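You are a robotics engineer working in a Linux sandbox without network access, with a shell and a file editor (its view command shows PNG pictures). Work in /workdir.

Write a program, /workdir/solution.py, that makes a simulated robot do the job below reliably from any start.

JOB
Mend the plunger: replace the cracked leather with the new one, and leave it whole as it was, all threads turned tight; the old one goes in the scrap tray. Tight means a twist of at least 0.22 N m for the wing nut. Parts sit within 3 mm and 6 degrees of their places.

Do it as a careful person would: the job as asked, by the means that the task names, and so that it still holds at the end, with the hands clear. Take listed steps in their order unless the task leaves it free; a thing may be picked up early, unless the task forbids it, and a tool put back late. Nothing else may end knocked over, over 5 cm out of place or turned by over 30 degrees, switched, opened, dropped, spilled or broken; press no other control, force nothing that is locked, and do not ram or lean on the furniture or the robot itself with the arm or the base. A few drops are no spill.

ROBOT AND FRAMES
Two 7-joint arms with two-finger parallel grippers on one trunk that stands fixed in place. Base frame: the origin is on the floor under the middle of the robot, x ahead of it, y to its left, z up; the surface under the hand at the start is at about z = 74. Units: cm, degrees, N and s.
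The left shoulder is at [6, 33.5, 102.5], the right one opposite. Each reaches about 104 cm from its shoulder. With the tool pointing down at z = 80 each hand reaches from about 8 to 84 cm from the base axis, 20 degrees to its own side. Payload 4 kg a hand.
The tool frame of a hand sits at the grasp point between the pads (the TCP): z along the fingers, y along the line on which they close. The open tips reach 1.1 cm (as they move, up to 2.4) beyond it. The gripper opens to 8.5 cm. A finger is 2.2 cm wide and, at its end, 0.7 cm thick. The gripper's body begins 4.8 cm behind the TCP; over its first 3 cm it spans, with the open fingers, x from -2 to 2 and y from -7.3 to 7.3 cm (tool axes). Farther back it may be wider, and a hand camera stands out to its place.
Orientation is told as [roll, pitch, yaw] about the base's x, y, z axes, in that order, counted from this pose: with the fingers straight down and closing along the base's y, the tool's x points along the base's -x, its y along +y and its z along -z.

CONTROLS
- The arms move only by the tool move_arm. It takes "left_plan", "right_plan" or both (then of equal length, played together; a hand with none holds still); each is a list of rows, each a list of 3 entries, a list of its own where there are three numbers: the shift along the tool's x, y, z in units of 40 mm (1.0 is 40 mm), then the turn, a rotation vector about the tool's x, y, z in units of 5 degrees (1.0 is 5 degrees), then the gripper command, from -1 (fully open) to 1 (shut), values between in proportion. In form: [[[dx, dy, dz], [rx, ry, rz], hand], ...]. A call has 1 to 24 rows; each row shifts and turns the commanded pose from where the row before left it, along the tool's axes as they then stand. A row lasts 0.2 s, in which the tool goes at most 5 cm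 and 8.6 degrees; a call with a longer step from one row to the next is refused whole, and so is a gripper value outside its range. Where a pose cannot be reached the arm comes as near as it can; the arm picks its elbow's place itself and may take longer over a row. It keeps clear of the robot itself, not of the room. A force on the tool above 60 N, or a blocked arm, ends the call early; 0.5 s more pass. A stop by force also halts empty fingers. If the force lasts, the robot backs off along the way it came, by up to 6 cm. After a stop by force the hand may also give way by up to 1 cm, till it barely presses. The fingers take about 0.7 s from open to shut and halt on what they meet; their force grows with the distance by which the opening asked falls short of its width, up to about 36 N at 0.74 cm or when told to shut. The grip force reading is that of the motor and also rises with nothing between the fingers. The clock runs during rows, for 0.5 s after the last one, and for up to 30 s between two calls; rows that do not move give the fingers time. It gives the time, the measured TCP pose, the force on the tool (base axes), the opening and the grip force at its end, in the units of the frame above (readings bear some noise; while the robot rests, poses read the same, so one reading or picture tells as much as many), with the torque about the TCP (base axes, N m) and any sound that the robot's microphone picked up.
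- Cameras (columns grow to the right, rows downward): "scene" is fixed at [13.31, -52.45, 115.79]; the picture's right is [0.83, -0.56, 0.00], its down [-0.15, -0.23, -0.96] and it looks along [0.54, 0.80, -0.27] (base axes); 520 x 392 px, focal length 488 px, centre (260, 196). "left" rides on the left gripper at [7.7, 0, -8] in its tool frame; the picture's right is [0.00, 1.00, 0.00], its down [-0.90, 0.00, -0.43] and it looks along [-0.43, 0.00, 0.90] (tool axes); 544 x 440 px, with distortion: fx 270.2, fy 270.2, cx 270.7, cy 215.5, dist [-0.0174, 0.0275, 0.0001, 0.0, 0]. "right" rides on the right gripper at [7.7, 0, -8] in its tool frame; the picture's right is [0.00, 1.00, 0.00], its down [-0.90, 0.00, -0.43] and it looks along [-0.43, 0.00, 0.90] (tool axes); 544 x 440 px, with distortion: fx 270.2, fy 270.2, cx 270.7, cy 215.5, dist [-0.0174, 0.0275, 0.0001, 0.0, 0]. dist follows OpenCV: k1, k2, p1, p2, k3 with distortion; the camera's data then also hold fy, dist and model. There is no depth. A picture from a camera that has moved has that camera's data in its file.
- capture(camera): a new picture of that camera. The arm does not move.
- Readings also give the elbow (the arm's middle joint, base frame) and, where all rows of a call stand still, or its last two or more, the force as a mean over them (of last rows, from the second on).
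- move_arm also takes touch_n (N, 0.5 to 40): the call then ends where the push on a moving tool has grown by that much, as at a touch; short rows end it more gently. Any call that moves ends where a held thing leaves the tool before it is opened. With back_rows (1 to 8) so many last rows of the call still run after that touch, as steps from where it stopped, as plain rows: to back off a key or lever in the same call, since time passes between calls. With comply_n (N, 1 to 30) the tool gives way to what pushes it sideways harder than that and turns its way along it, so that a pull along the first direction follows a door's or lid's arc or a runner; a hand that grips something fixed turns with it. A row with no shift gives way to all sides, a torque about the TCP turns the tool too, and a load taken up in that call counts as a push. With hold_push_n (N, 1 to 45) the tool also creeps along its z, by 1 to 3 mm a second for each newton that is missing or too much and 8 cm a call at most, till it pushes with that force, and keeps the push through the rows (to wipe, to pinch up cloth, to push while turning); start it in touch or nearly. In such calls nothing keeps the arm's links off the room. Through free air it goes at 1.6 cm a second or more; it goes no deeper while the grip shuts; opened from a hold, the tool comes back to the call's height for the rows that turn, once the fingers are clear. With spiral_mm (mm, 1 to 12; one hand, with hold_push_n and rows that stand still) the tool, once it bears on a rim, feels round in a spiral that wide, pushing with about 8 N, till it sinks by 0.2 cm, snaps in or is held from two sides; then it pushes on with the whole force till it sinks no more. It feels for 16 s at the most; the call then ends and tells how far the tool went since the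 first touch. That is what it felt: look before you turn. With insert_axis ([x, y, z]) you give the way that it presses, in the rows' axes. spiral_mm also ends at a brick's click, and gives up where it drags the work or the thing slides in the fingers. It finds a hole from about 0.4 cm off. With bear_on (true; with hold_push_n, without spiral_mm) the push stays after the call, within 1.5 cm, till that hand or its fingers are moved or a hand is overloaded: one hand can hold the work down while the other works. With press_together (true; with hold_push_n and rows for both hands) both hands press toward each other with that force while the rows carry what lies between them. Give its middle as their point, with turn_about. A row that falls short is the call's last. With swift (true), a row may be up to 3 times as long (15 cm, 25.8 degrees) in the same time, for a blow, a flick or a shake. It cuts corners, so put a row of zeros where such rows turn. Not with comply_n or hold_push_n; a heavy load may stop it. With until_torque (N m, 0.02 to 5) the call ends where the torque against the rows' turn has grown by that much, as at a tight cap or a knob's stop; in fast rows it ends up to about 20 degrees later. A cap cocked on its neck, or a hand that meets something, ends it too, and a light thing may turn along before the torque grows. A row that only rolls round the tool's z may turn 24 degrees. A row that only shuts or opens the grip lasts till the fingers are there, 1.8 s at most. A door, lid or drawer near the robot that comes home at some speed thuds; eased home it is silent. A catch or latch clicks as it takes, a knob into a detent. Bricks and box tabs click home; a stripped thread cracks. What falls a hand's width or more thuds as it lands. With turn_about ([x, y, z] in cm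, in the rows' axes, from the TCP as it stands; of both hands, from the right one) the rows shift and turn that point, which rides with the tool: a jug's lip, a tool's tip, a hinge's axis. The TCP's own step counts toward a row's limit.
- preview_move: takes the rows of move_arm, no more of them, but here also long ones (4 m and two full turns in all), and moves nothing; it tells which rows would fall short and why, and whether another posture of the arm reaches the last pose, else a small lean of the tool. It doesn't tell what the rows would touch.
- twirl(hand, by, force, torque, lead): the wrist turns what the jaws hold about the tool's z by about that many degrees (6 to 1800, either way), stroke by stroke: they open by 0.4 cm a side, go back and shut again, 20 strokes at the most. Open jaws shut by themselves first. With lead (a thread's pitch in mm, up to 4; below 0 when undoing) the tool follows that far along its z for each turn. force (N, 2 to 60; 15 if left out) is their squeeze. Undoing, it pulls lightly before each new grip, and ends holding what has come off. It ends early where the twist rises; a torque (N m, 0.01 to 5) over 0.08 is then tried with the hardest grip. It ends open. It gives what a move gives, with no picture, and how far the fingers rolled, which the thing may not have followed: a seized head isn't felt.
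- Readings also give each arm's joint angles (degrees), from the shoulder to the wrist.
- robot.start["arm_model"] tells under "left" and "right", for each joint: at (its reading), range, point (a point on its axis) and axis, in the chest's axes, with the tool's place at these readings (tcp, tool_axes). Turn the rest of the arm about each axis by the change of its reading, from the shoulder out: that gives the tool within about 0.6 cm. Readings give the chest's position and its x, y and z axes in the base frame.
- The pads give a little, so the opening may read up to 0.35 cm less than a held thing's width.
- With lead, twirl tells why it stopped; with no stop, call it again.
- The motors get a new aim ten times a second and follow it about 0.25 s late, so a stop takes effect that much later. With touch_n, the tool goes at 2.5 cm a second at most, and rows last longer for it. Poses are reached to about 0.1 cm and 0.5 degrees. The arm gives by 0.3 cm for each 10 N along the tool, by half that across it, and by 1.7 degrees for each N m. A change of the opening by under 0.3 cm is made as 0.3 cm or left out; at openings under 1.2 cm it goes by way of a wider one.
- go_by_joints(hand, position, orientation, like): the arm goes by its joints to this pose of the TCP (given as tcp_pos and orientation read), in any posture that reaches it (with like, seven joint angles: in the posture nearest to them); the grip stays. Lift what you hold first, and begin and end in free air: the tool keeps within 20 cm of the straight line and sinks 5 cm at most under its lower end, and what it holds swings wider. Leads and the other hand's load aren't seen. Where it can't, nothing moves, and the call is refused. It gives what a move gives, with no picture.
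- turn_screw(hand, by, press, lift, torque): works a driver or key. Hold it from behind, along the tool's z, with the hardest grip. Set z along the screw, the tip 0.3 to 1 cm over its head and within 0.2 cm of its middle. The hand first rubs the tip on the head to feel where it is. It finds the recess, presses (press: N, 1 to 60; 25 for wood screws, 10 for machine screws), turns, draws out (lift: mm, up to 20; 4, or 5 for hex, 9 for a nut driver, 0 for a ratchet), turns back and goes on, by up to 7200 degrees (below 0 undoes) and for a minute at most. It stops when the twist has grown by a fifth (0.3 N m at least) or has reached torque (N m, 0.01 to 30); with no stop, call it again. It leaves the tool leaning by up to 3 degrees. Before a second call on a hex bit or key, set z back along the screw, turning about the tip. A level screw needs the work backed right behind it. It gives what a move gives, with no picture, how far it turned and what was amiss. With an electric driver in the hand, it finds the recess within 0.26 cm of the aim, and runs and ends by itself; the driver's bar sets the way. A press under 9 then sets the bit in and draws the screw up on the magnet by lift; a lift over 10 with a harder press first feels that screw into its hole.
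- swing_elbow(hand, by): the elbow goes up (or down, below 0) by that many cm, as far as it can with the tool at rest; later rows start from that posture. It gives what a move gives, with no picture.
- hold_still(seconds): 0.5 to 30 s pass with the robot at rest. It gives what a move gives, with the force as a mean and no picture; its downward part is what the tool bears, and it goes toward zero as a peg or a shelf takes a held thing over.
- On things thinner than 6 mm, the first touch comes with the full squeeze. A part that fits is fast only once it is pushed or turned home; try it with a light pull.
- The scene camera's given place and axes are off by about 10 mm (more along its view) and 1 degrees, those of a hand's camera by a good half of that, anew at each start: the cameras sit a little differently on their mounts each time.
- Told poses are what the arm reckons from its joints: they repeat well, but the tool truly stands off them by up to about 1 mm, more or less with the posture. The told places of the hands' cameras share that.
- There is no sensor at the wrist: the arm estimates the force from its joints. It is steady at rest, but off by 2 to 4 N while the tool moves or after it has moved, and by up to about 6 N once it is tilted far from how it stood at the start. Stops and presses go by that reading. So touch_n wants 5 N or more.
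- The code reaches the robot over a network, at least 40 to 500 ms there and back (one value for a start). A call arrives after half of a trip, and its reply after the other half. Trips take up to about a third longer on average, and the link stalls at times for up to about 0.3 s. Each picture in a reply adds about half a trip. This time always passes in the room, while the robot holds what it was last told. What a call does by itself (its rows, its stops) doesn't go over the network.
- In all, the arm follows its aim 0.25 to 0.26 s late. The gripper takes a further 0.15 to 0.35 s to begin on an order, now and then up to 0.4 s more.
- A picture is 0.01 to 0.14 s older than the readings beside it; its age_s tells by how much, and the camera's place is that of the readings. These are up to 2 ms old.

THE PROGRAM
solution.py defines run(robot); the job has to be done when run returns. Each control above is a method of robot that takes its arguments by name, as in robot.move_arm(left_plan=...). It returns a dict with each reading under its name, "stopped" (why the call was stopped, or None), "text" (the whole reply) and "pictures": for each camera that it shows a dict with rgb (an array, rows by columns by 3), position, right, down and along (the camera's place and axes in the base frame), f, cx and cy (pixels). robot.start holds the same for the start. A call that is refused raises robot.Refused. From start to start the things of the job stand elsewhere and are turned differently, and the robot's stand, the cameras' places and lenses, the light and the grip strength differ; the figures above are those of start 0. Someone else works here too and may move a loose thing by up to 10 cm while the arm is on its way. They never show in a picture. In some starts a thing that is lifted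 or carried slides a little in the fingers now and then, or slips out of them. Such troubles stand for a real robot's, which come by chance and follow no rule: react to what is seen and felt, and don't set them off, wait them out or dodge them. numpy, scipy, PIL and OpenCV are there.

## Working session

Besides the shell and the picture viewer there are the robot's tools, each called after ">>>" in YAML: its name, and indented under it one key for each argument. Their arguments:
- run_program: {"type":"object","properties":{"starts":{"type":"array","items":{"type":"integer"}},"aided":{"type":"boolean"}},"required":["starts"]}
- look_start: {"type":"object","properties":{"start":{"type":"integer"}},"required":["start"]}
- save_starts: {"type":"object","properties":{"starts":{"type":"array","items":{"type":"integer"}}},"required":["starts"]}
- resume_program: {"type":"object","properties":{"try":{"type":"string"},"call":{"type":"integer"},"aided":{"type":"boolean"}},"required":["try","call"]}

Start 0 reads:
t: 0.0
left_tcp_pos: [40.74, 21.28, 113.59]
left_orientation: [0.0, 0.0, 0.0]
left_ft_force: [-0.2, 0.2, -0.2]
left_moment: [-0.01, -0.01, 0.02]
left_width: 8.53
left_grasp_force: 0.1
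left_joint angles: [0.7, 8.2, -21.2, 81.7, 3.0, 90.7, 158.3]
left_elbow: [11.82, 33.5, 144.19]
right_tcp_pos: [35.89, -11.32, 116.03]
right_orientation: [0.0, -0.1, 0.0]
right_ft_force: [0.0, -0.1, 0.0]
right_moment: [0.01, -0.01, 0.01]
right_width: 8.53
right_grasp_force: 0.0
right_joint angles: [35.6, 7.6, -0.2, 77.3, 0.1, 95.0, 144.2]
right_elbow: [10.79, -30.2, 144.21]
chest position: [-0.0, -0.0, 102.48]
chest axes: [[1.0, 0.0004, 0.0], [-0.0004, 1.0, 0.0], [0.0, 0.0, 1.0]]
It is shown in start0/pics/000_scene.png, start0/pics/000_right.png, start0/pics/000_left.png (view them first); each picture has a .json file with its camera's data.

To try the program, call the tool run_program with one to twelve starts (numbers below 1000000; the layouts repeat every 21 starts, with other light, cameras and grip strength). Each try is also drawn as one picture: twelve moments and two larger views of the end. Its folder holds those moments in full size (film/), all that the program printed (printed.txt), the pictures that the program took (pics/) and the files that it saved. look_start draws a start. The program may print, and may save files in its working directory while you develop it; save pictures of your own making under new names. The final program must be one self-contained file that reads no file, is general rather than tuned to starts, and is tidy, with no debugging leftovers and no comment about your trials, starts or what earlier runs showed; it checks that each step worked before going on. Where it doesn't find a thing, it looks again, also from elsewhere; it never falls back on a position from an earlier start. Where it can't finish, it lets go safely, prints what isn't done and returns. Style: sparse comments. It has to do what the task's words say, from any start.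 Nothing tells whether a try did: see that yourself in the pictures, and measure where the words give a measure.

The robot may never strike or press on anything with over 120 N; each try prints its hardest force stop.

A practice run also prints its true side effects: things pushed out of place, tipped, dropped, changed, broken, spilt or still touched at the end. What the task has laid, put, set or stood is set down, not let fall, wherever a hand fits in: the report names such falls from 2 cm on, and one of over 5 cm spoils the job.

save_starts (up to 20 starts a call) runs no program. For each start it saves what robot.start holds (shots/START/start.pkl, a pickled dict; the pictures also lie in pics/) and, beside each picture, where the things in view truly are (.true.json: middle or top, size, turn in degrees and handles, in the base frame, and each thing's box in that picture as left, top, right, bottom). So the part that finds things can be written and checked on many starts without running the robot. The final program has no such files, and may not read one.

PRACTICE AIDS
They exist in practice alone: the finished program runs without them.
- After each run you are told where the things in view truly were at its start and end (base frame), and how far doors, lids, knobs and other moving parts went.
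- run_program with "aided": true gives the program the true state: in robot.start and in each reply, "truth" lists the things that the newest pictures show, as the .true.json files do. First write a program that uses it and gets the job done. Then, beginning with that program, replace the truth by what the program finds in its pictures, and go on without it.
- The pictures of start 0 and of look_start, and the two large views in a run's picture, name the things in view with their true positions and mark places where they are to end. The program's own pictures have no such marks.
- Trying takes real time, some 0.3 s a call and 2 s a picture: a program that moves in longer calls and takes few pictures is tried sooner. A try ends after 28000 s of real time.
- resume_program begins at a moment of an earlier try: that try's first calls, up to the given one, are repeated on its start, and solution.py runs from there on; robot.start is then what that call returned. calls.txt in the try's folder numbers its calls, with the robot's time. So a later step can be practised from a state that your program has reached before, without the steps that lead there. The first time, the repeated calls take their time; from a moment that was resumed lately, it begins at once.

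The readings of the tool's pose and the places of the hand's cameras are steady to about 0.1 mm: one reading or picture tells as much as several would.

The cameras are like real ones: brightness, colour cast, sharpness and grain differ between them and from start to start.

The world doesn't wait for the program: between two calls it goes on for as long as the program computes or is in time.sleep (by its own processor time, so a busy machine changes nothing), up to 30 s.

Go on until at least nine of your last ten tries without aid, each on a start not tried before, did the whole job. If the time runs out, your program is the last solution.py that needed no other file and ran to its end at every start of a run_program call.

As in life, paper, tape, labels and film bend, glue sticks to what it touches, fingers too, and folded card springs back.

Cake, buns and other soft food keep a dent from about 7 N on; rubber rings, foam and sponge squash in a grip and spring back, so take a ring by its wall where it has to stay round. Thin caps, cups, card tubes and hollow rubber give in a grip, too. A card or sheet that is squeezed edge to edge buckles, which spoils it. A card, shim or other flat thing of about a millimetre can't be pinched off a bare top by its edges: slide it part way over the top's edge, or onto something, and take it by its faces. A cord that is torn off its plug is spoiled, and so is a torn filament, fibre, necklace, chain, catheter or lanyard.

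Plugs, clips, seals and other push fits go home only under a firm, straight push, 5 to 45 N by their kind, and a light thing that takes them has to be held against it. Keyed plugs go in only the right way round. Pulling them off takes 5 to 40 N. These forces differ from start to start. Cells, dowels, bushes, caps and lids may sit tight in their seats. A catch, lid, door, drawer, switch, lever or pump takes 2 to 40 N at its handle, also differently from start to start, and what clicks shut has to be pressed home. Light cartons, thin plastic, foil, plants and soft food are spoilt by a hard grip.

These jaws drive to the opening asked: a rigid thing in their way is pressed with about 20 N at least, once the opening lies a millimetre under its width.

```bash
cd /workdir; ls -laR . | head -50; cat start0/pics/*.json
```

```text
.:
total 16
drwxr-xr-x  4 agent agent 4096 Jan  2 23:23 .
drwxr-xr-x 22 root  root  4096 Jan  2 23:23 ..
drwxr-xr-x  2 agent agent 4096 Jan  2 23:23 pics
drwxr-xr-x  3 agent agent 4096 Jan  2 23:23 start0

./pics:
total 8
drwxr-xr-x 2 agent agent 4096 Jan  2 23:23 .
drwxr-xr-x 4 agent agent 4096 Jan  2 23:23 ..

./start0:
total 12
drwxr-xr-x 3 agent agent 4096 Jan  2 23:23 .
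drwxr-xr-x 4 agent agent 4096 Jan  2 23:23 ..
drwxr-xr-x 2 agent agent 4096 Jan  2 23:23 pics

./start0/pics:
total 1008
drwxr-xr-x 2 agent agent   4096 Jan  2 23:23 .
drwxr-xr-x 3 agent agent   4096 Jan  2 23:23 ..
-rw-r--r-- 1 agent agent    270 Jan  1  1970 000_left.json
-rw-r--r-- 1 agent agent 330774 Jan  1  1970 000_left.png
-rw-r--r-- 1 agent agent    266 Jan  1  1970 000_right.json
-rw-r--r-- 1 agent agent 338060 Jan  1  1970 000_right.png
-rw-r--r-- 1 agent agent    196 Jan  1  1970 000_scene.json
-rw-r--r-- 1 agent agent 337109 Jan  1  1970 000_scene.png
{"position": [33.08, 21.38, 121.62], "right": [-0.0009, 1.0, -0.0008], "down": [0.9035, 0.0012, 0.4286], "along": [0.4286, -0.0003, -0.9035], "f": 270.2, "cx": 270.7, "cy": 215.5, "fy": 270.2, "dist": [-0.0174, 0.0275, 0.0001, 0.0, 0], "model": "radial", "age_s": 0.041}{"position": [28.22, -11.34, 123.94], "right": [0.0002, 1.0, 0.0001], "down": [0.9022, -0.0002, 0.4312], "along": [0.4312, -0.0, -0.9022], "f": 270.2, "cx": 270.7, "cy": 215.5, "fy": 270.2, "dist": [-0.0174, 0.0275, 0.0001, 0.0, 0], "model": "radial", "age_s": 0.03}{"position": [13.31, -52.45, 115.79], "right": [0.8312, -0.5559, 0.0], "down": [-0.1506, -0.2252, -0.9626], "along": [0.5351, 0.8001, -0.271], "f": 488.3, "cx": 260.0, "cy": 196.0, "age_s": 0.045}
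```

View /workdir/start0/pics/000_scene.png

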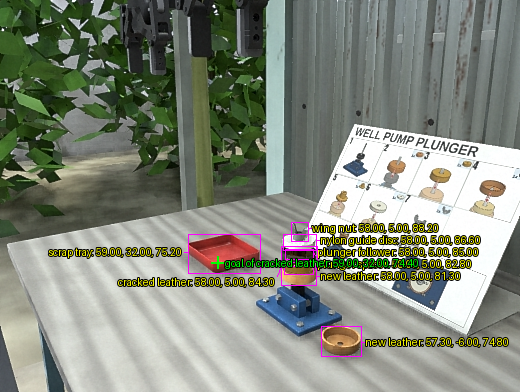

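View /workdir/start0/pics/000_right.png

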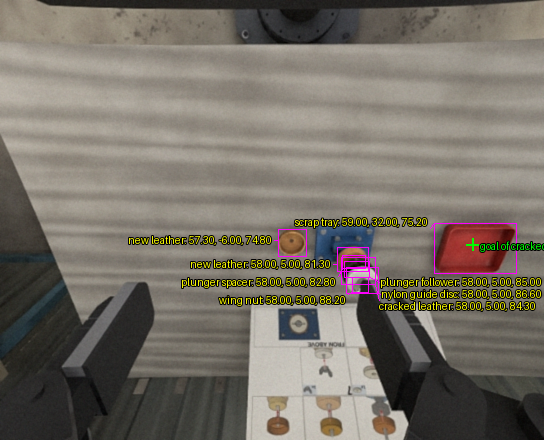

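View /workdir/start0/pics/000_left.png

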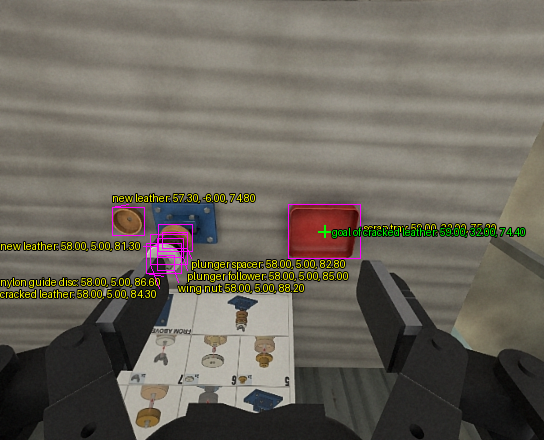

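>>> save_starts:
  starts: [0,1,2,3,4,5,6,7,8,9,10,11,12,13,14,15,16,17,18,19]

```text
shots/0: start.pkl, pics/000_scene.true.json, pics/000_right.true.json, pics/000_left.true.json
shots/1: start.pkl, pics/000_scene.true.json, pics/000_right.true.json, pics/000_left.true.json
shots/2: start.pkl, pics/000_scene.true.json, pics/000_right.true.json, pics/000_left.true.json
shots/3: start.pkl, pics/000_scene.true.json, pics/000_right.true.json, pics/000_left.true.json
shots/4: start.pkl, pics/000_scene.true.json, pics/000_right.true.json, pics/000_left.true.json
shots/5: start.pkl, pics/000_scene.true.json, pics/000_right.true.json, pics/000_left.true.json
shots/6: start.pkl, pics/000_scene.true.json, pics/000_right.true.json, pics/000_left.true.json
shots/7: start.pkl, pics/000_scene.true.json, pics/000_right.true.json, pics/000_left.true.json
shots/8: start.pkl, pics/000_scene.true.json, pics/000_right.true.json, pics/000_left.true.json
shots/9: start.pkl, pics/000_scene.true.json, pics/000_right.true.json, pics/000_left.true.json
shots/10: start.pkl, pics/000_scene.true.json, pics/000_right.true.json, pics/000_left.true.json
shots/11: start.pkl, pics/000_scene.true.json, pics/000_right.true.json, pics/000_left.true.json
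shots/12: start.pkl, pics/000_scene.true.json, pics/000_right.true.json, pics/000_left.true.json
shots/13: start.pkl, pics/000_scene.true.json, pics/000_right.true.json, pics/000_left.true.json
shots/14: start.pkl, pics/000_scene.true.json, pics/000_right.true.json, pics/000_left.true.json
shots/15: start.pkl, pics/000_scene.true.json, pics/000_right.true.json, pics/000_left.true.json
shots/16: start.pkl, pics/000_scene.true.json, pics/000_right.true.json, pics/000_left.true.json
shots/17: start.pkl, pics/000_scene.true.json, pics/000_right.true.json, pics/000_left.true.json
shots/18: start.pkl, pics/000_scene.true.json, pics/000_right.true.json, pics/000_left.true.json
shots/19: start.pkl, pics/000_scene.true.json, pics/000_right.true.json, pics/000_left.true.json
```

```bash
cd /workdir; ls -R shots | head -30; cat shots/0/pics/*scene.true.json; nproc; python3 -c "import cv2,scipy,numpy;print(cv2.__version__,scipy.__version__,numpy.__version__)"; pip list 2>/dev/null
```

```text
shots:
0
1
10
11
12
13
14
15
16
17
18
19
2
3
4
5
6
7
8
9

shots/0:
pics
start.pkl

shots/0/pics:
000_left.json
000_left.png
000_left.true.json
{"time_s": 0.0, "things": [{"name": "new leather", "centre": [58.0, 5.0, 81.3], "size": [5.7, 5.7, 1.6], "yaw": -90.0, "tilt": 180, "foot_top_z": [80.5, 82.1], "box": [281, 266, 316, 285]}, {"name": "plunger spacer", "centre": [58.0, 5.0, 82.8], "size": [4.7, 4.7, 1.4], "yaw": -90.0, "tilt": 0, "foot_top_z": [82.1, 83.5], "box": [284, 262, 313, 274]}, {"name": "new leather", "centre": [57.3, -6.0, 74.8], "size": [5.7, 5.7, 1.6], "yaw": -173.0, "tilt": 0, "foot_top_z": [74.0, 75.6], "box": [321, 326, 361, 356]}, {"name": "plunger follower", "centre": [58.0, 5.0, 85.0], "size": [4.6, 4.6, 2.3], "yaw": -90.0, "tilt": 0, "foot_top_z": [83.9, 86.2], "box":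 [285, 249, 313, 259]}, {"name": "nylon guide disc", "centre": [58.0, 5.0, 86.6], "size": [5.2, 5.2, 0.9], "yaw": -90.0, "tilt": 0, "foot_top_z": [86.2, 87.1], "box": [283, 234, 316, 250]}, {"name": "wing nut", "centre": [58.0, 5.0, 88.2], "size": [4.0, 1.9, 2.3], "yaw": -90.0, "tilt": 0, "foot_top_z": [87.1, 89.4], "box": [291, 222, 308, 241]}, {"name": "cracked leather", "centre": [58.0, 5.0, 84.3], "size": [5.7, 5.7, 1.6], "yaw": -90.0, "tilt": 0, "foot_top_z": [83.5, 85.1], "box": [281, 246, 317, 266]}, {"name": "scrap", "top": [59.0, 32.0, 74.4], "size": [12.4, 10.4], "yaw": -90.0}, {"name": "scrap tray", "centre": [59.0, 32.0, 75.2], "size": [13.0, 11.0, 2.5], "yaw": -90.0, "tilt": 0, "foot_top_z": [74.0, 76.5], "box": [188, 234, 260, 273]}]}2
4.12.0 1.16.1 2.3.5
```

```bash
cd /workdir; cat > summ.py <<'E'
import json,pickle,sys
for s in range(20):
    d=pickle.load(open(f'shots/{s}/start.pkl','rb'))
    print('---',s,d['left_tcp_pos'],d['left_orientation'],d['right_tcp_pos'],d['right_orientation'],d['chest position'],d['pictures']['scene']['position'],d['pictures']['scene']['along'])
    seen={}
    for c in ['scene','left','right']:
        for t in json.load(open(f'shots/{s}/pics/000_{c}.true.json'))['things']:
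            k=(t['name'],tuple(t.get('centre',t.get('top'))))
            seen.setdefault(k,[t,''])[1]+=c[0]
    for k,(t,c) in sorted(seen.items(),key=lambda kv:kv[0][1][2]):
        print('  ',k,t['size'],t['yaw'],t.get('tilt'),t.get('foot_top_z'),c)
E
python3 summ.py; python3 -c "
import pickle
d=pickle.load(open('shots/0/start.pkl','rb'))
for k,v in d.items():
    if k!='pictures': print(k,':',v)
print({k:{a:b for a,b in v.items() if a!='rgb'} for k,v in d['pictures'].items()})"
```

```text
--- 0 [40.74, 21.28, 113.59] [0.0, 0.0, 0.0] [35.89, -11.32, 116.03] [0.0, -0.1, 0.0] [-0.0, -0.0, 102.48] [ 13.31 -52.45 115.79] [ 0.5351  0.8001 -0.271 ]
   ('scrap', (59.0, 32.0, 74.4)) [12.4, 10.4] -90.0 None None slr
   ('new leather', (57.3, -6.0, 74.8)) [5.7, 5.7, 1.6] -173.0 0 [74.0, 75.6] slr
   ('scrap tray', (59.0, 32.0, 75.2)) [13.0, 11.0, 2.5] -90.0 0 [74.0, 76.5] slr
   ('new leather', (58.0, 5.0, 81.3)) [5.7, 5.7, 1.6] -90.0 180 [80.5, 82.1] slr
   ('plunger spacer', (58.0, 5.0, 82.8)) [4.7, 4.7, 1.4] -90.0 0 [82.1, 83.5] slr
   ('cracked leather', (58.0, 5.0, 84.3)) [5.7, 5.7, 1.6] -90.0 0 [83.5, 85.1] slr
   ('plunger follower', (58.0, 5.0, 85.0)) [4.6, 4.6, 2.3] -90.0 0 [83.9, 86.2] slr
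   ('nylon guide disc', (58.0, 5.0, 86.6)) [5.2, 5.2, 0.9] -90.0 0 [86.2, 87.1] slr
   ('wing nut', (58.0, 5.0, 88.2)) [4.0, 1.9, 2.3] -90.0 0 [87.1, 89.4] slr
--- 1 [44.13, 12.82, 113.66] [0.0, -0.1, 0.1] [40.36, -22.06, 117.8] [0.0, -0.1, 0.0] [0.0, 0.0, 102.48] [  29.52 -101.91  142.06] [ 0.2479  0.8622 -0.4418]
   ('scrap', (59.0, 17.0, 74.4)) [12.4, 10.4] -90.0 None None slr
   ('new leather', (62.3, -22.9, 74.8)) [5.7, 5.7, 1.6] 67.0 0 [74.0, 75.6] slr
   ('scrap tray', (59.0, 17.0, 75.2)) [13.0, 11.0, 2.5] -90.0 0 [74.0, 76.5] slr
   ('new leather', (58.0, -10.0, 81.3)) [5.7, 5.7, 1.6] -90.0 180 [80.5, 82.1] slr
   ('plunger spacer', (58.0, -10.0, 82.8)) [4.7, 4.7, 1.4] -90.0 0 [82.1, 83.5] slr
   ('cracked leather', (58.0, -10.0, 84.3)) [5.7, 5.7, 1.6] -90.0 0 [83.5, 85.1] slr
   ('plunger follower', (58.0, -10.0, 85.0)) [4.6, 4.6, 2.3] -90.0 0 [83.9, 86.2] slr
   ('nylon guide disc', (58.0, -10.0, 86.6)) [5.2, 5.2, 0.9] -90.0 0 [86.2, 87.1] slr
   ('wing nut', (58.0, -10.0, 88.2)) [4.0, 1.9, 2.3] -90.0 0 [87.1, 89.4] slr
--- 2 [44.16, 12.76, 108.77] [0.0, 0.0, 0.0] [37.36, -26.86, 116.98] [0.1, 0.0, 0.0] [-0.0, 0.0, 102.49] [   0.76 -104.42  118.66] [ 0.526   0.8206 -0.2235]
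   ('scrap', (69.0, 17.0, 74.4)) [12.4, 10.4] -90.0 None None slr
   ('new leather', (63.4, -33.5, 74.8)) [5.7, 5.7, 1.6] -40.0 0 [74.0, 75.6] slr
   ('scrap tray', (69.0, 17.0, 75.2)) [13.0, 11.0, 2.5] -90.0 0 [74.0, 76.5] slr
   ('new leather', (68.0, -10.0, 81.3)) [5.7, 5.7, 1.6] -90.0 180 [80.5, 82.1] slr
   ('plunger spacer', (68.0, -10.0, 82.8)) [4.7, 4.7, 1.4] -90.0 0 [82.1, 83.5] slr
   ('cracked leather', (68.0, -10.0, 84.3)) [5.7, 5.7, 1.6] -90.0 0 [83.5, 85.1] slr
   ('plunger follower', (68.0, -10.0, 85.0)) [4.6, 4.6, 2.3] -90.0 0 [83.9, 86.2] slr
   ('nylon guide disc', (68.0, -10.0, 86.6)) [5.2, 5.2, 0.9] -90.0 0 [86.2, 87.1] slr
   ('wing nut', (68.0, -10.0, 88.2)) [4.0, 1.9, 2.3] -90.0 0 [87.1, 89.4] slr
--- 3 [44.14, 12.64, 112.92] [0.0, 0.0, 0.0] [40.58, -21.73, 113.03] [0.0, 0.0, -0.1] [0.0, -0.02, 102.47] [ 21.24 -71.43 110.06] [ 0.3556  0.9161 -0.1852]
   ('scrap', (59.0, 17.0, 74.4)) [12.4, 10.4] -90.0 None None slr
   ('new leather', (46.4, -10.3, 74.8)) [5.7, 5.7, 1.6] 176.0 0 [74.0, 75.6] slr
   ('scrap tray', (59.0, 17.0, 75.2)) [13.0, 11.0, 2.5] -90.0 0 [74.0, 76.5] slr
   ('new leather', (58.0, -10.0, 81.3)) [5.7, 5.7, 1.6] -90.0 180 [80.5, 82.1] slr
   ('plunger spacer', (58.0, -10.0, 82.8)) [4.7, 4.7, 1.4] -90.0 0 [82.1, 83.5] slr
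   ('cracked leather', (58.0, -10.0, 84.3)) [5.7, 5.7, 1.6] -90.0 0 [83.5, 85.1] slr
   ('plunger follower', (58.0, -10.0, 85.0)) [4.6, 4.6, 2.3] -90.0 0 [83.9, 86.2] slr
   ('nylon guide disc', (58.0, -10.0, 86.6)) [5.2, 5.2, 0.9] -90.0 0 [86.2, 87.1] slr
   ('wing nut', (58.0, -10.0, 88.2)) [4.0, 1.9, 2.3] -90.0 0 [87.1, 89.4] slr
--- 4 [41.56, 19.69, 111.22] [0.0, 0.0, 0.0] [43.18, -15.9, 114.77] [0.0, 0.0, 0.0] [0.01, 0.0, 102.48] [  2.79 -52.83 109.5 ] [ 0.7031  0.6824 -0.2   ]
   ('scrap', (59.0, 32.0, 74.4)) [12.4, 10.4] -90.0 None None slr
   ('new leather', (60.7, -16.7, 74.8)) [5.7, 5.7, 1.6] -82.0 0 [74.0, 75.6] slr
   ('scrap tray', (59.0, 32.0, 75.2)) [13.0, 11.0, 2.5] -90.0 0 [74.0, 76.5] slr
   ('new leather', (58.0, 5.0, 81.3)) [5.7, 5.7, 1.6] -90.0 180 [80.5, 82.1] slr
   ('plunger spacer', (58.0, 5.0, 82.8)) [4.7, 4.7, 1.4] -90.0 0 [82.1, 83.5] slr
   ('cracked leather', (58.0, 5.0, 84.3)) [5.7, 5.7, 1.6] -90.0 0 [83.5, 85.1] slr
   ('plunger follower', (58.0, 5.0, 85.0)) [4.6, 4.6, 2.3] -90.0 0 [83.9, 86.2] slr
   ('nylon guide disc', (58.0, 5.0, 86.6)) [5.2, 5.2, 0.9] -90.0 0 [86.2, 87.1] slr
   ('wing nut', (58.0, 5.0, 88.2)) [4.0, 1.9, 2.3] -90.0 0 [87.1, 89.4] slr
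--- 5 [36.47, 9.21, 115.57] [0.0, 0.0, 0.0] [39.29, -23.94, 111.88] [0.0, -0.1, 0.0] [0.02, 0.0, 102.48] [ 23.24 -75.13 108.97] [ 0.514   0.8393 -0.1773]
   ('scrap', (69.0, 17.0, 74.4)) [12.4, 10.4] -90.0 None None slr
   ('new leather', (70.6, -24.0, 74.8)) [5.7, 5.7, 1.6] 35.0 0 [74.0, 75.6] slr
   ('new leather', (68.0, -10.0, 81.3)) [5.7, 5.7, 1.6] -90.0 180 [80.5, 82.1] slr
   ('plunger spacer', (68.0, -10.0, 82.8)) [4.7, 4.7, 1.4] -90.0 0 [82.1, 83.5] slr
   ('cracked leather', (68.0, -10.0, 84.3)) [5.7, 5.7, 1.6] -90.0 0 [83.5, 85.1] slr
   ('plunger follower', (68.0, -10.0, 85.0)) [4.6, 4.6, 2.3] -90.0 0 [83.9, 86.2] slr
   ('nylon guide disc', (68.0, -10.0, 86.6)) [5.2, 5.2, 0.9] -90.0 0 [86.2, 87.1] slr
   ('wing nut', (68.0, -10.0, 88.2)) [4.0, 1.9, 2.3] -90.0 0 [87.1, 89.4] slr
--- 6 [40.8, 21.19, 113.93] [0.0, 0.0, 0.0] [36.15, -10.54, 115.32] [0.0, 0.0, 0.0] [-0.01, -0.0, 102.47] [  8.5  -65.35 122.8 ] [ 0.603   0.7423 -0.2921]
   ('scrap', (59.0, 22.0, 74.4)) [12.4, 10.4] -90.0 None None slr
   ('new leather', (56.3, 7.1, 74.8)) [5.7, 5.7, 1.6] -110.0 0 [74.0, 75.6] slr
   ('scrap tray', (59.0, 22.0, 75.2)) [13.0, 11.0, 2.5] -90.0 0 [74.0, 76.5] slr
   ('new leather', (58.0, -5.0, 81.3)) [5.7, 5.7, 1.6] -90.0 180 [80.5, 82.1] slr
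   ('plunger spacer', (58.0, -5.0, 82.8)) [4.7, 4.7, 1.4] -90.0 0 [82.1, 83.5] slr
   ('cracked leather', (58.0, -5.0, 84.3)) [5.7, 5.7, 1.6] -90.0 0 [83.5, 85.1] slr
   ('plunger follower', (58.0, -5.0, 85.0)) [4.6, 4.6, 2.3] -90.0 0 [83.9, 86.2] slr
   ('nylon guide disc', (58.0, -5.0, 86.6)) [5.2, 5.2, 0.9] -90.0 0 [86.2, 87.1] slr
   ('wing nut', (58.0, -5.0, 88.2)) [4.0, 1.9, 2.3] -90.0 0 [87.1, 89.4] slr
--- 7 [43.78, 14.0, 109.29] [0.0, 0.0, 0.0] [41.93, -18.87, 113.58] [0.0, -0.1, 0.0] [-0.0, 0.0, 102.49] [ 15.07 -61.52 109.59] [ 0.5433  0.8248 -0.1565]
   ('scrap', (59.0, 17.0, 74.4)) [12.4, 10.4] -90.0 None None slr
   ('new leather', (71.5, -9.9, 74.8)) [5.7, 5.7, 1.6] -33.0 0 [74.0, 75.6] slr
   ('scrap tray', (59.0, 17.0, 75.2)) [13.0, 11.0, 2.5] -90.0 0 [74.0, 76.5] slr
   ('new leather', (58.0, -10.0, 81.3)) [5.7, 5.7, 1.6] -90.0 180 [80.5, 82.1] slr
   ('plunger spacer', (58.0, -10.0, 82.8)) [4.7, 4.7, 1.4] -90.0 0 [82.1, 83.5] slr
   ('cracked leather', (58.0, -10.0, 84.3)) [5.7, 5.7, 1.6] -90.0 0 [83.5, 85.1] slr
   ('plunger follower', (58.0, -10.0, 85.0)) [4.6, 4.6, 2.3] -90.0 0 [83.9, 86.2] slr
   ('nylon guide disc', (58.0, -10.0, 86.6)) [5.2, 5.2, 0.9] -90.0 0 [86.2, 87.1] slr
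   ('wing nut', (58.0, -10.0, 88.2)) [4.0, 1.9, 2.3] -90.0 0 [87.1, 89.4] slr
--- 8 [34.63, 14.72, 116.16] [0.0, 0.0, 0.1] [46.63, -27.86, 109.08] [0.1, 0.0, 0.0] [0.01, 0.01, 102.48] [ 13.78 -73.04 111.3 ] [ 0.5955  0.7714 -0.2246]
   ('scrap', (69.0, 17.0, 74.4)) [12.4, 10.4] -90.0 None None slr
   ('new leather', (63.4, -22.3, 74.8)) [5.7, 5.7, 1.6] 84.0 0 [74.0, 75.6] slr
   ('new leather', (68.0, -10.0, 81.3)) [5.7, 5.7, 1.6] -90.0 180 [80.5, 82.1] slr
   ('plunger spacer', (68.0, -10.0, 82.8)) [4.7, 4.7, 1.4] -90.0 0 [82.1, 83.5] slr
   ('cracked leather', (68.0, -10.0, 84.3)) [5.7, 5.7, 1.6] -90.0 0 [83.5, 85.1] slr
   ('plunger follower', (68.0, -10.0, 85.0)) [4.6, 4.6, 2.3] -90.0 0 [83.9, 86.2] slr
   ('nylon guide disc', (68.0, -10.0, 86.6)) [5.2, 5.2, 0.9] -90.0 0 [86.2, 87.1] slr
   ('wing nut', (68.0, -10.0, 88.2)) [4.0, 1.9, 2.3] -90.0 0 [87.1, 89.4] slr
--- 9 [37.88, 26.09, 112.54] [0.0, 0.0, 0.1] [43.0, -16.14, 108.05] [0.0, -0.1, 0.1] [-0.01, 0.02, 102.46] [ 25.81  81.36 109.54] [ 0.4181 -0.8776 -0.2344]
   ('scrap', (64.0, 32.0, 74.4)) [12.4, 10.4] -90.0 None None slr
   ('new leather', (62.4, -10.8, 74.8)) [5.7, 5.7, 1.6] 99.0 0 [74.0, 75.6] slr
   ('new leather', (63.0, 5.0, 81.3)) [5.7, 5.7, 1.6] -90.0 180 [80.5, 82.1] slr
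   ('plunger spacer', (63.0, 5.0, 82.8)) [4.7, 4.7, 1.4] -90.0 0 [82.1, 83.5] slr
   ('cracked leather', (63.0, 5.0, 84.3)) [5.7, 5.7, 1.6] -90.0 0 [83.5, 85.1] slr
   ('plunger follower', (63.0, 5.0, 85.0)) [4.6, 4.6, 2.3] -90.0 0 [83.9, 86.2] slr
   ('nylon guide disc', (63.0, 5.0, 86.6)) [5.2, 5.2, 0.9] -90.0 0 [86.2, 87.1] slr
   ('wing nut', (63.0, 5.0, 88.2)) [4.0, 1.9, 2.3] -90.0 0 [87.1, 89.4] slr
--- 10 [42.72, 16.99, 112.2] [0.0, 0.0, 0.0] [42.46, -17.69, 110.98] [0.1, -0.1, 0.0] [0.02, 0.0, 102.47] [  4.75 -92.16 118.41] [ 0.5044  0.8352 -0.2191]
   ('scrap', (69.0, 22.0, 74.4)) [12.4, 10.4] -90.0 None None slr
   ('new leather', (65.3, -20.2, 74.8)) [5.7, 5.7, 1.6] 86.0 0 [74.0, 75.6] slr
   ('new leather', (68.0, -5.0, 81.3)) [5.7, 5.7, 1.6] -90.0 180 [80.5, 82.1] slr
   ('plunger spacer', (68.0, -5.0, 82.8)) [4.7, 4.7, 1.4] -90.0 0 [82.1, 83.5] slr
   ('cracked leather', (68.0, -5.0, 84.3)) [5.7, 5.7, 1.6] -90.0 0 [83.5, 85.1] slr
   ('plunger follower', (68.0, -5.0, 85.0)) [4.6, 4.6, 2.3] -90.0 0 [83.9, 86.2] slr
   ('nylon guide disc', (68.0, -5.0, 86.6)) [5.2, 5.2, 0.9] -90.0 0 [86.2, 87.1] slr
   ('wing nut', (68.0, -5.0, 88.2)) [4.0, 1.9, 2.3] -90.0 0 [87.1, 89.4] slr
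--- 11 [35.43, 12.64, 116.92] [0.0, 0.0, 0.1] [40.5, -21.71, 111.5] [0.0, 0.0, 0.0] [0.01, 0.0, 102.5] [ 11.63 -72.65 124.59] [ 0.534   0.7596 -0.3713]
   ('scrap', (59.0, 17.0, 74.4)) [12.4, 10.4] -90.0 None None slr
   ('new leather', (52.9, -23.2, 74.8)) [5.7, 5.7, 1.6] -51.0 0 [74.0, 75.6] slr
   ('new leather', (58.0, -10.0, 81.3)) [5.7, 5.7, 1.6] -90.0 180 [80.5, 82.1] slr
   ('plunger spacer', (58.0, -10.0, 82.8)) [4.7, 4.7, 1.4] -90.0 0 [82.1, 83.5] slr
   ('cracked leather', (58.0, -10.0, 84.3)) [5.7, 5.7, 1.6] -90.0 0 [83.5, 85.1] slr
   ('plunger follower', (58.0, -10.0, 85.0)) [4.6, 4.6, 2.3] -90.0 0 [83.9, 86.2] slr
   ('nylon guide disc', (58.0, -10.0, 86.6)) [5.2, 5.2, 0.9] -90.0 0 [86.2, 87.1] slr
   ('wing nut', (58.0, -10.0, 88.2)) [4.0, 1.9, 2.3] -90.0 0 [87.1, 89.4] slr
--- 12 [42.9, 16.53, 114.69] [0.0, 0.0, 0.0] [43.44, -15.02, 113.61] [0.1, 0.1, 0.0] [-0.01, -0.01, 102.48] [  9.54 -56.6  116.19] [ 0.601   0.7422 -0.2964]
   ('scrap', (59.0, 22.0, 74.4)) [12.4, 10.4] -90.0 None None slr
   ('new leather', (62.5, -15.2, 74.8)) [5.7, 5.7, 1.6] 151.0 0 [74.0, 75.6] slr
   ('scrap tray', (59.0, 22.0, 75.2)) [13.0, 11.0, 2.5] -90.0 0 [74.0, 76.5] slr
   ('new leather', (58.0, -5.0, 81.3)) [5.7, 5.7, 1.6] -90.0 180 [80.5, 82.1] slr
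   ('plunger spacer', (58.0, -5.0, 82.8)) [4.7, 4.7, 1.4] -90.0 0 [82.1, 83.5] slr
   ('cracked leather', (58.0, -5.0, 84.3)) [5.7, 5.7, 1.6] -90.0 0 [83.5, 85.1] slr
   ('plunger follower', (58.0, -5.0, 85.0)) [4.6, 4.6, 2.3] -90.0 0 [83.9, 86.2] slr
   ('nylon guide disc', (58.0, -5.0, 86.6)) [5.2, 5.2, 0.9] -90.0 0 [86.2, 87.1] slr
   ('wing nut', (58.0, -5.0, 88.2)) [4.0, 1.9, 2.3] -90.0 0 [87.1, 89.4] slr
--- 13 [36.0, 11.07, 114.89] [0.0, 0.0, 0.1] [41.44, -20.12, 108.98] [-0.1, -0.1, 0.1] [-0.01, -0.0, 102.47] [  37.5  -106.85  132.69] [ 0.183   0.9176 -0.353 ]
   ('scrap', (64.0, 22.0, 74.4)) [12.4, 10.4] -90.0 None None slr
   ('new leather', (56.3, -20.4, 74.8)) [5.7, 5.7, 1.6] -25.0 0 [74.0, 75.6] slr
   ('new leather', (63.0, -5.0, 81.3)) [5.7, 5.7, 1.6] -90.0 180 [80.5, 82.1] slr
   ('plunger spacer', (63.0, -5.0, 82.8)) [4.7, 4.7, 1.4] -90.0 0 [82.1, 83.5] slr
   ('cracked leather', (63.0, -5.0, 84.3)) [5.7, 5.7, 1.6] -90.0 0 [83.5, 85.1] slr
   ('plunger follower', (63.0, -5.0, 85.0)) [4.6, 4.6, 2.3] -90.0 0 [83.9, 86.2] slr
   ('nylon guide disc', (63.0, -5.0, 86.6)) [5.2, 5.2, 0.9] -90.0 0 [86.2, 87.1] slr
   ('wing nut', (63.0, -5.0, 88.2)) [4.0, 1.9, 2.3] -90.0 0 [87.1, 89.4] slr
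--- 14 [44.76, 10.59, 107.27] [0.0, 0.0, 0.0] [33.43, -17.13, 117.88] [0.0, 0.0, 0.1] [0.01, -0.01, 102.48] [ -1.44 -96.16 141.41] [ 0.5289  0.7469 -0.403 ]
   ('scrap', (69.0, 17.0, 74.4)) [12.4, 10.4] -90.0 None None slr
   ('new leather', (64.5, -28.0, 74.8)) [5.7, 5.7, 1.6] -24.0 0 [74.0, 75.6] slr
   ('scrap tray', (69.0, 17.0, 75.2)) [13.0, 11.0, 2.5] -90.0 0 [74.0, 76.5] slr
   ('new leather', (68.0, -10.0, 81.3)) [5.7, 5.7, 1.6] -90.0 180 [80.5, 82.1] slr
   ('plunger spacer', (68.0, -10.0, 82.8)) [4.7, 4.7, 1.4] -90.0 0 [82.1, 83.5] slr
   ('cracked leather', (68.0, -10.0, 84.3)) [5.7, 5.7, 1.6] -90.0 0 [83.5, 85.1] slr
   ('plunger follower', (68.0, -10.0, 85.0)) [4.6, 4.6, 2.3] -90.0 0 [83.9, 86.2] slr
   ('nylon guide disc', (68.0, -10.0, 86.6)) [5.2, 5.2, 0.9] -90.0 0 [86.2, 87.1] slr
   ('wing nut', (68.0, -10.0, 88.2)) [4.0, 1.9, 2.3] -90.0 0 [87.1, 89.4] slr
--- 15 [40.59, 21.65, 113.14] [0.0, 0.0, 0.1] [41.48, -19.79, 114.19] [0.1, -0.1, 0.1] [-0.0, 0.0, 102.47] [ 31.71 -65.39 120.38] [ 0.3402  0.8866 -0.3134]
   ('scrap', (59.0, 22.0, 74.4)) [12.4, 10.4] -90.0 None None slr
   ('new leather', (70.8, -9.4, 74.8)) [5.7, 5.7, 1.6] 4.0 0 [74.0, 75.6] slr
   ('scrap tray', (59.0, 22.0, 75.2)) [13.0, 11.0, 2.5] -90.0 0 [74.0, 76.5] slr
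   ('new leather', (58.0, -5.0, 81.3)) [5.7, 5.7, 1.6] -90.0 180 [80.5, 82.1] slr
   ('plunger spacer', (58.0, -5.0, 82.8)) [4.7, 4.7, 1.4] -90.0 0 [82.1, 83.5] slr
   ('cracked leather', (58.0, -5.0, 84.3)) [5.7, 5.7, 1.6] -90.0 0 [83.5, 85.1] slr
   ('plunger follower', (58.0, -5.0, 85.0)) [4.6, 4.6, 2.3] -90.0 0 [83.9, 86.2] slr
   ('nylon guide disc', (58.0, -5.0, 86.6)) [5.2, 5.2, 0.9] -90.0 0 [86.2, 87.1] slr
   ('wing nut', (58.0, -5.0, 88.2)) [4.0, 1.9, 2.3] -90.0 0 [87.1, 89.4] slr
--- 16 [43.19, 15.88, 113.55] [0.0, 0.0, 0.1] [48.82, -23.93, 107.0] [0.0, 0.0, 0.1] [0.0, -0.01, 102.46] [ 12.48 -58.54 121.86] [ 0.5781  0.7129 -0.3971]
   ('scrap', (64.0, 17.0, 74.4)) [12.4, 10.4] -90.0 None None slr
   ('new leather', (57.2, -21.4, 74.8)) [5.7, 5.7, 1.6] -35.0 0 [74.0, 75.6] slr
   ('scrap tray', (64.0, 17.0, 75.2)) [13.0, 11.0, 2.5] -90.0 0 [74.0, 76.5] slr
   ('new leather', (63.0, -10.0, 81.3)) [5.7, 5.7, 1.6] -90.0 180 [80.5, 82.1] slr
   ('plunger spacer', (63.0, -10.0, 82.8)) [4.7, 4.7, 1.4] -90.0 0 [82.1, 83.5] slr
   ('cracked leather', (63.0, -10.0, 84.3)) [5.7, 5.7, 1.6] -90.0 0 [83.5, 85.1] slr
   ('plunger follower', (63.0, -10.0, 85.0)) [4.6, 4.6, 2.3] -90.0 0 [83.9, 86.2] slr
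   ('nylon guide disc', (63.0, -10.0, 86.6)) [5.2, 5.2, 0.9] -90.0 0 [86.2, 87.1] slr
   ('wing nut', (63.0, -10.0, 88.2)) [4.0, 1.9, 2.3] -90.0 0 [87.1, 89.4] slr
--- 17 [39.69, 23.32, 109.73] [0.0, 0.1, 0.1] [43.71, -14.3, 113.65] [0.0, 0.0, 0.0] [0.01, -0.0, 102.49] [ 25.22 -65.07 114.33] [ 0.419   0.8694 -0.262 ]
   ('scrap', (64.0, 27.0, 74.4)) [12.4, 10.4] -90.0 None None slr
   ('new leather', (66.0, -17.4, 74.8)) [5.7, 5.7, 1.6] -72.0 0 [74.0, 75.6] slr
   ('scrap tray', (64.0, 27.0, 75.2)) [13.0, 11.0, 2.5] -90.0 0 [74.0, 76.5] slr
   ('new leather', (63.0, 0.0, 81.3)) [5.7, 5.7, 1.6] -90.0 180 [80.5, 82.1] slr
   ('plunger spacer', (63.0, 0.0, 82.8)) [4.7, 4.7, 1.4] -90.0 0 [82.1, 83.5] slr
   ('cracked leather', (63.0, 0.0, 84.3)) [5.7, 5.7, 1.6] -90.0 0 [83.5, 85.1] slr
   ('plunger follower', (63.0, 0.0, 85.0)) [4.6, 4.6, 2.3] -90.0 0 [83.9, 86.2] slr
   ('nylon guide disc', (63.0, 0.0, 86.6)) [5.2, 5.2, 0.9] -90.0 0 [86.2, 87.1] slr
   ('wing nut', (63.0, 0.0, 88.2)) [4.0, 1.9, 2.3] -90.0 0 [87.1, 89.4] slr
--- 18 [44.3, 12.13, 109.06] [0.0, 0.0, 0.0] [44.57, -31.18, 109.25] [0.0, 0.0, -0.1] [0.01, 0.02, 102.48] [ 11.49  54.75 111.27] [ 0.5015 -0.8188 -0.2794]
   ('scrap', (59.0, 12.0, 74.4)) [12.4, 10.4] -90.0 None None slr
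   ('new leather', (59.0, -35.8, 74.8)) [5.7, 5.7, 1.6] 27.0 0 [74.0, 75.6] slr
   ('scrap tray', (59.0, 12.0, 75.2)) [13.0, 11.0, 2.5] -90.0 0 [74.0, 76.5] slr
   ('new leather', (58.0, -15.0, 81.3)) [5.7, 5.7, 1.6] -90.0 180 [80.5, 82.1] slr
   ('plunger spacer', (58.0, -15.0, 82.8)) [4.7, 4.7, 1.4] -90.0 0 [82.1, 83.5] slr
   ('cracked leather', (58.0, -15.0, 84.3)) [5.7, 5.7, 1.6] -90.0 0 [83.5, 85.1] slr
   ('plunger follower', (58.0, -15.0, 85.0)) [4.6, 4.6, 2.3] -90.0 0 [83.9, 86.2] slr
   ('nylon guide disc', (58.0, -15.0, 86.6)) [5.2, 5.2, 0.9] -90.0 0 [86.2, 87.1] slr
   ('wing nut', (58.0, -15.0, 88.2)) [4.0, 1.9, 2.3] -90.0 0 [87.1, 89.4] slr
--- 19 [39.26, 23.84, 110.42] [0.1, 0.0, 0.0] [37.38, -4.59, 111.64] [0.1, 0.0, -0.1] [-0.0, -0.0, 102.48] [   6.19 -104.52  113.78] [ 0.4123  0.8991 -0.1474]
   ('scrap', (59.0, 32.0, 74.4)) [12.4, 10.4] -90.0 None None slr
   ('new leather', (41.2, 3.0, 74.8)) [5.7, 5.7, 1.6] 174.0 0 [74.0, 75.6] slr
   ('scrap tray', (59.0, 32.0, 75.2)) [13.0, 11.0, 2.5] -90.0 0 [74.0, 76.5] slr
   ('new leather', (58.0, 5.0, 81.3)) [5.7, 5.7, 1.6] -90.0 180 [80.5, 82.1] slr
   ('plunger spacer', (58.0, 5.0, 82.8)) [4.7, 4.7, 1.4] -90.0 0 [82.1, 83.5] slr
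   ('cracked leather', (58.0, 5.0, 84.3)) [5.7, 5.7, 1.6] -90.0 0 [83.5, 85.1] slr
   ('plunger follower', (58.0, 5.0, 85.0)) [4.6, 4.6, 2.3] -90.0 0 [83.9, 86.2] slr
   ('nylon guide disc', (58.0, 5.0, 86.6)) [5.2, 5.2, 0.9] -90.0 0 [86.2, 87.1] slr
   ('wing nut', (58.0, 5.0, 88.2)) [4.0, 1.9, 2.3] -90.0 0 [87.1, 89.4] slr
stopped : None
text : t: 0.0
left_tcp_pos: [40.74, 21.28, 113.59]
left_orientation: [0.0, 0.0, 0.0]
left_ft_force: [-0.2, 0.2, -0.2]
left_moment: [-0.01, -0.01, 0.02]
left_width: 8.53
left_grasp_force: 0.1
left_joint angles: [0.7, 8.2, -21.2, 81.7, 3.0, 90.7, 158.3]
left_elbow: [11.82, 33.5, 144.19]
right_tcp_pos: [35.89, -11.32, 116.03]
right_orientation: [0.0, -0.1, 0.0]
right_ft_force: [0.0, -0.1, 0.0]
right_moment: [0.01, -0.01, 0.01]
right_width: 8.53
right_grasp_force: 0.0
right_joint angles: [35.6, 7.6, -0.2, 77.3, 0.1, 95.0, 144.2]
right_elbow: [10.79, -30.2, 144.21]
chest position: [-0.0, -0.0, 102.48]
chest axes: [[1.0, 0.0004, 0.0], [-0.0004, 1.0, 0.0], [0.0, 0.0, 1.0]]
t : 0.0
left_tcp_pos : [40.74, 21.28, 113.59]
left_orientation : [0.0, 0.0, 0.0]
left_ft_force : [-0.2, 0.2, -0.2]
left_moment : [-0.01, -0.01, 0.02]
left_width : 8.53
left_grasp_force : 0.1
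left_joint angles : [0.7, 8.2, -21.2, 81.7, 3.0, 90.7, 158.3]
left_elbow : [11.82, 33.5, 144.19]
right_tcp_pos : [35.89, -11.32, 116.03]
right_orientation : [0.0, -0.1, 0.0]
right_ft_force : [0.0, -0.1, 0.0]
right_moment : [0.01, -0.01, 0.01]
right_width : 8.53
right_grasp_force : 0.0
right_joint angles : [35.6, 7.6, -0.2, 77.3, 0.1, 95.0, 144.2]
right_elbow : [10.79, -30.2, 144.21]
chest position : [-0.0, -0.0, 102.48]
chest axes : [[1.0, 0.0004, 0.0], [-0.0004, 1.0, 0.0], [0.0, 0.0, 1.0]]
arm_model : {'left': {'at': [0.72, 8.23, -21.21, 81.68, 2.97, 90.68, 158.3], 'range': [[-175.0, 175.0], [-126.0, 126.0], [-175.0, 175.0], [2.0, 145.0], [-175.0, 175.0], [-117.0, 117.0], [-175.0, 175.0]], 'point': [[6.0, 33.0, -12.84], [6.01, 33.54, 0.0], [9.03, 34.14, 20.82], [11.8, 33.51, 41.68], [30.93, 25.21, 41.94], [40.76, 21.28, 42.06], [40.75, 21.27, 25.32]], 'axis': [[0.0, 0.0, -1.0], [0.0126, 0.9999, 0.0], [0.1431, -0.0018, 0.9897], [0.3698, 0.9277, -0.0518], [0.9291, -0.3698, 0.0112], [0.3698, 0.9291, 0.0001], [-0.0006, 0.0004, -1.0]], 'slides': [False, False, False, False, False, False, False], 'tcp': [40.74, 21.27, 11.11], 'tool_axes': [[-1.0, 0.0, 0.0006], [0.0, 1.0, 0.0004], [-0.0006, 0.0004, -1.0]]}, 'right': {'at': [35.59, 7.56, -0.19, 77.34, 0.06, 94.98, 144.16], 'range': [[-175.0, 175.0], [-126.0, 126.0], [-175.0, 175.0], [2.0, 145.0], [-175.0, 175.0], [-117.0, 117.0], [-175.0, 175.0]], 'point': [[6.0, -33.0, -12.84], [6.31, -33.44, 0.0], [8.94, -32.34, 20.86], [10.81, -30.21, 41.71], [27.29, -17.56, 43.56], [35.84, -11.38, 44.5], [35.86, -11.35, 27.76]], 'axis': [[0.0, 0.0, 1.0], [-0.582, 0.8132, 0.0], [-0.107, -0.0766, -0.9913], [-0.5846, 0.8113, 0.0004], [-0.8081, -0.5823, -0.0888], [-0.5845, 0.8114, -0.0005], [-0.002, -0.0007, 1.0]], 'slides': [False, False, False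, False, False, False, False], 'tcp': [35.89, -11.34, 13.55], 'tool_axes': [[-1.0, 0.0012, -0.002], [0.0012, 1.0, 0.0007], [0.002, 0.0007, -1.0]]}}
{'scene': {'position': array([ 13.31, -52.45, 115.79]), 'right': array([ 0.8312, -0.5559,  0.    ]), 'down': array([-0.1506, -0.2252, -0.9626]), 'along': array([ 0.5351,  0.8001, -0.271 ]), 'f': 488.3, 'cx': 260.0, 'cy': 196.0, 'age_s': 0.045}, 'right': {'position': array([ 28.22, -11.34, 123.94]), 'right': array([2.e-04, 1.e+00, 1.e-04]), 'down': array([ 9.022e-01, -2.000e-04,  4.312e-01]), 'along': array([ 0.4312, -0.    , -0.9022]), 'f': 270.2, 'cx': 270.7, 'cy': 215.5, 'fy': 270.2, 'dist': array([-0.0174,  0.0275,  0.0001,  0.    ,  0.    ]), 'model': 'radial', 'age_s': 0.03}, 'left': {'position': array([ 33.08,  21.38, 121.62]), 'right': array([-9.e-04,  1.e+00, -8.e-04]), 'down': array([0.9035, 0.0012, 0.4286]), 'along': array([ 4.286e-01, -3.000e-04, -9.035e-01]), 'f': 270.2, 'cx': 270.7, 'cy': 215.5, 'fy': 270.2, 'dist': array([-0.0174,  0.0275,  0.0001,  0.    ,  0.    ]), 'model': 'radial', 'age_s': 0.041}}
```

```bash
cd /workdir; cat > mont.py <<'E'
import sys,cv2,numpy as np
def mont(files,out,cols,scale=1.0):
    ims=[cv2.imread(f) if isinstance(f,str) else f for f in files]
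    h=max(i.shape[0] for i in ims);w=max(i.shape[1] for i in ims)
    rows=(len(ims)+cols-1)//cols
    M=np.zeros((rows*h,cols*w,3),np.uint8)
    for k,i in enumerate(ims):
        M[k//cols*h:k//cols*h+i.shape[0],k%cols*w:k%cols*w+i.shape[1]]=i
    if scale!=1: M=cv2.resize(M,None,fx=scale,fy=scale,interpolation=cv2.INTER_AREA if scale<1 else cv2.INTER_CUBIC)
    cv2.imwrite(out,M)
if __name__=='__main__':
    mont(sys.argv[4:],sys.argv[1],int(sys.argv[2]),float(sys.argv[3]))
E
mkdir -p v; python3 mont.py v/a.png 4 1 shots/{0..11}/pics/000_scene.png; python3 mont.py v/b.png 4 0.9 shots/{0..11}/pics/000_right.png
```

```text
(no output)
```

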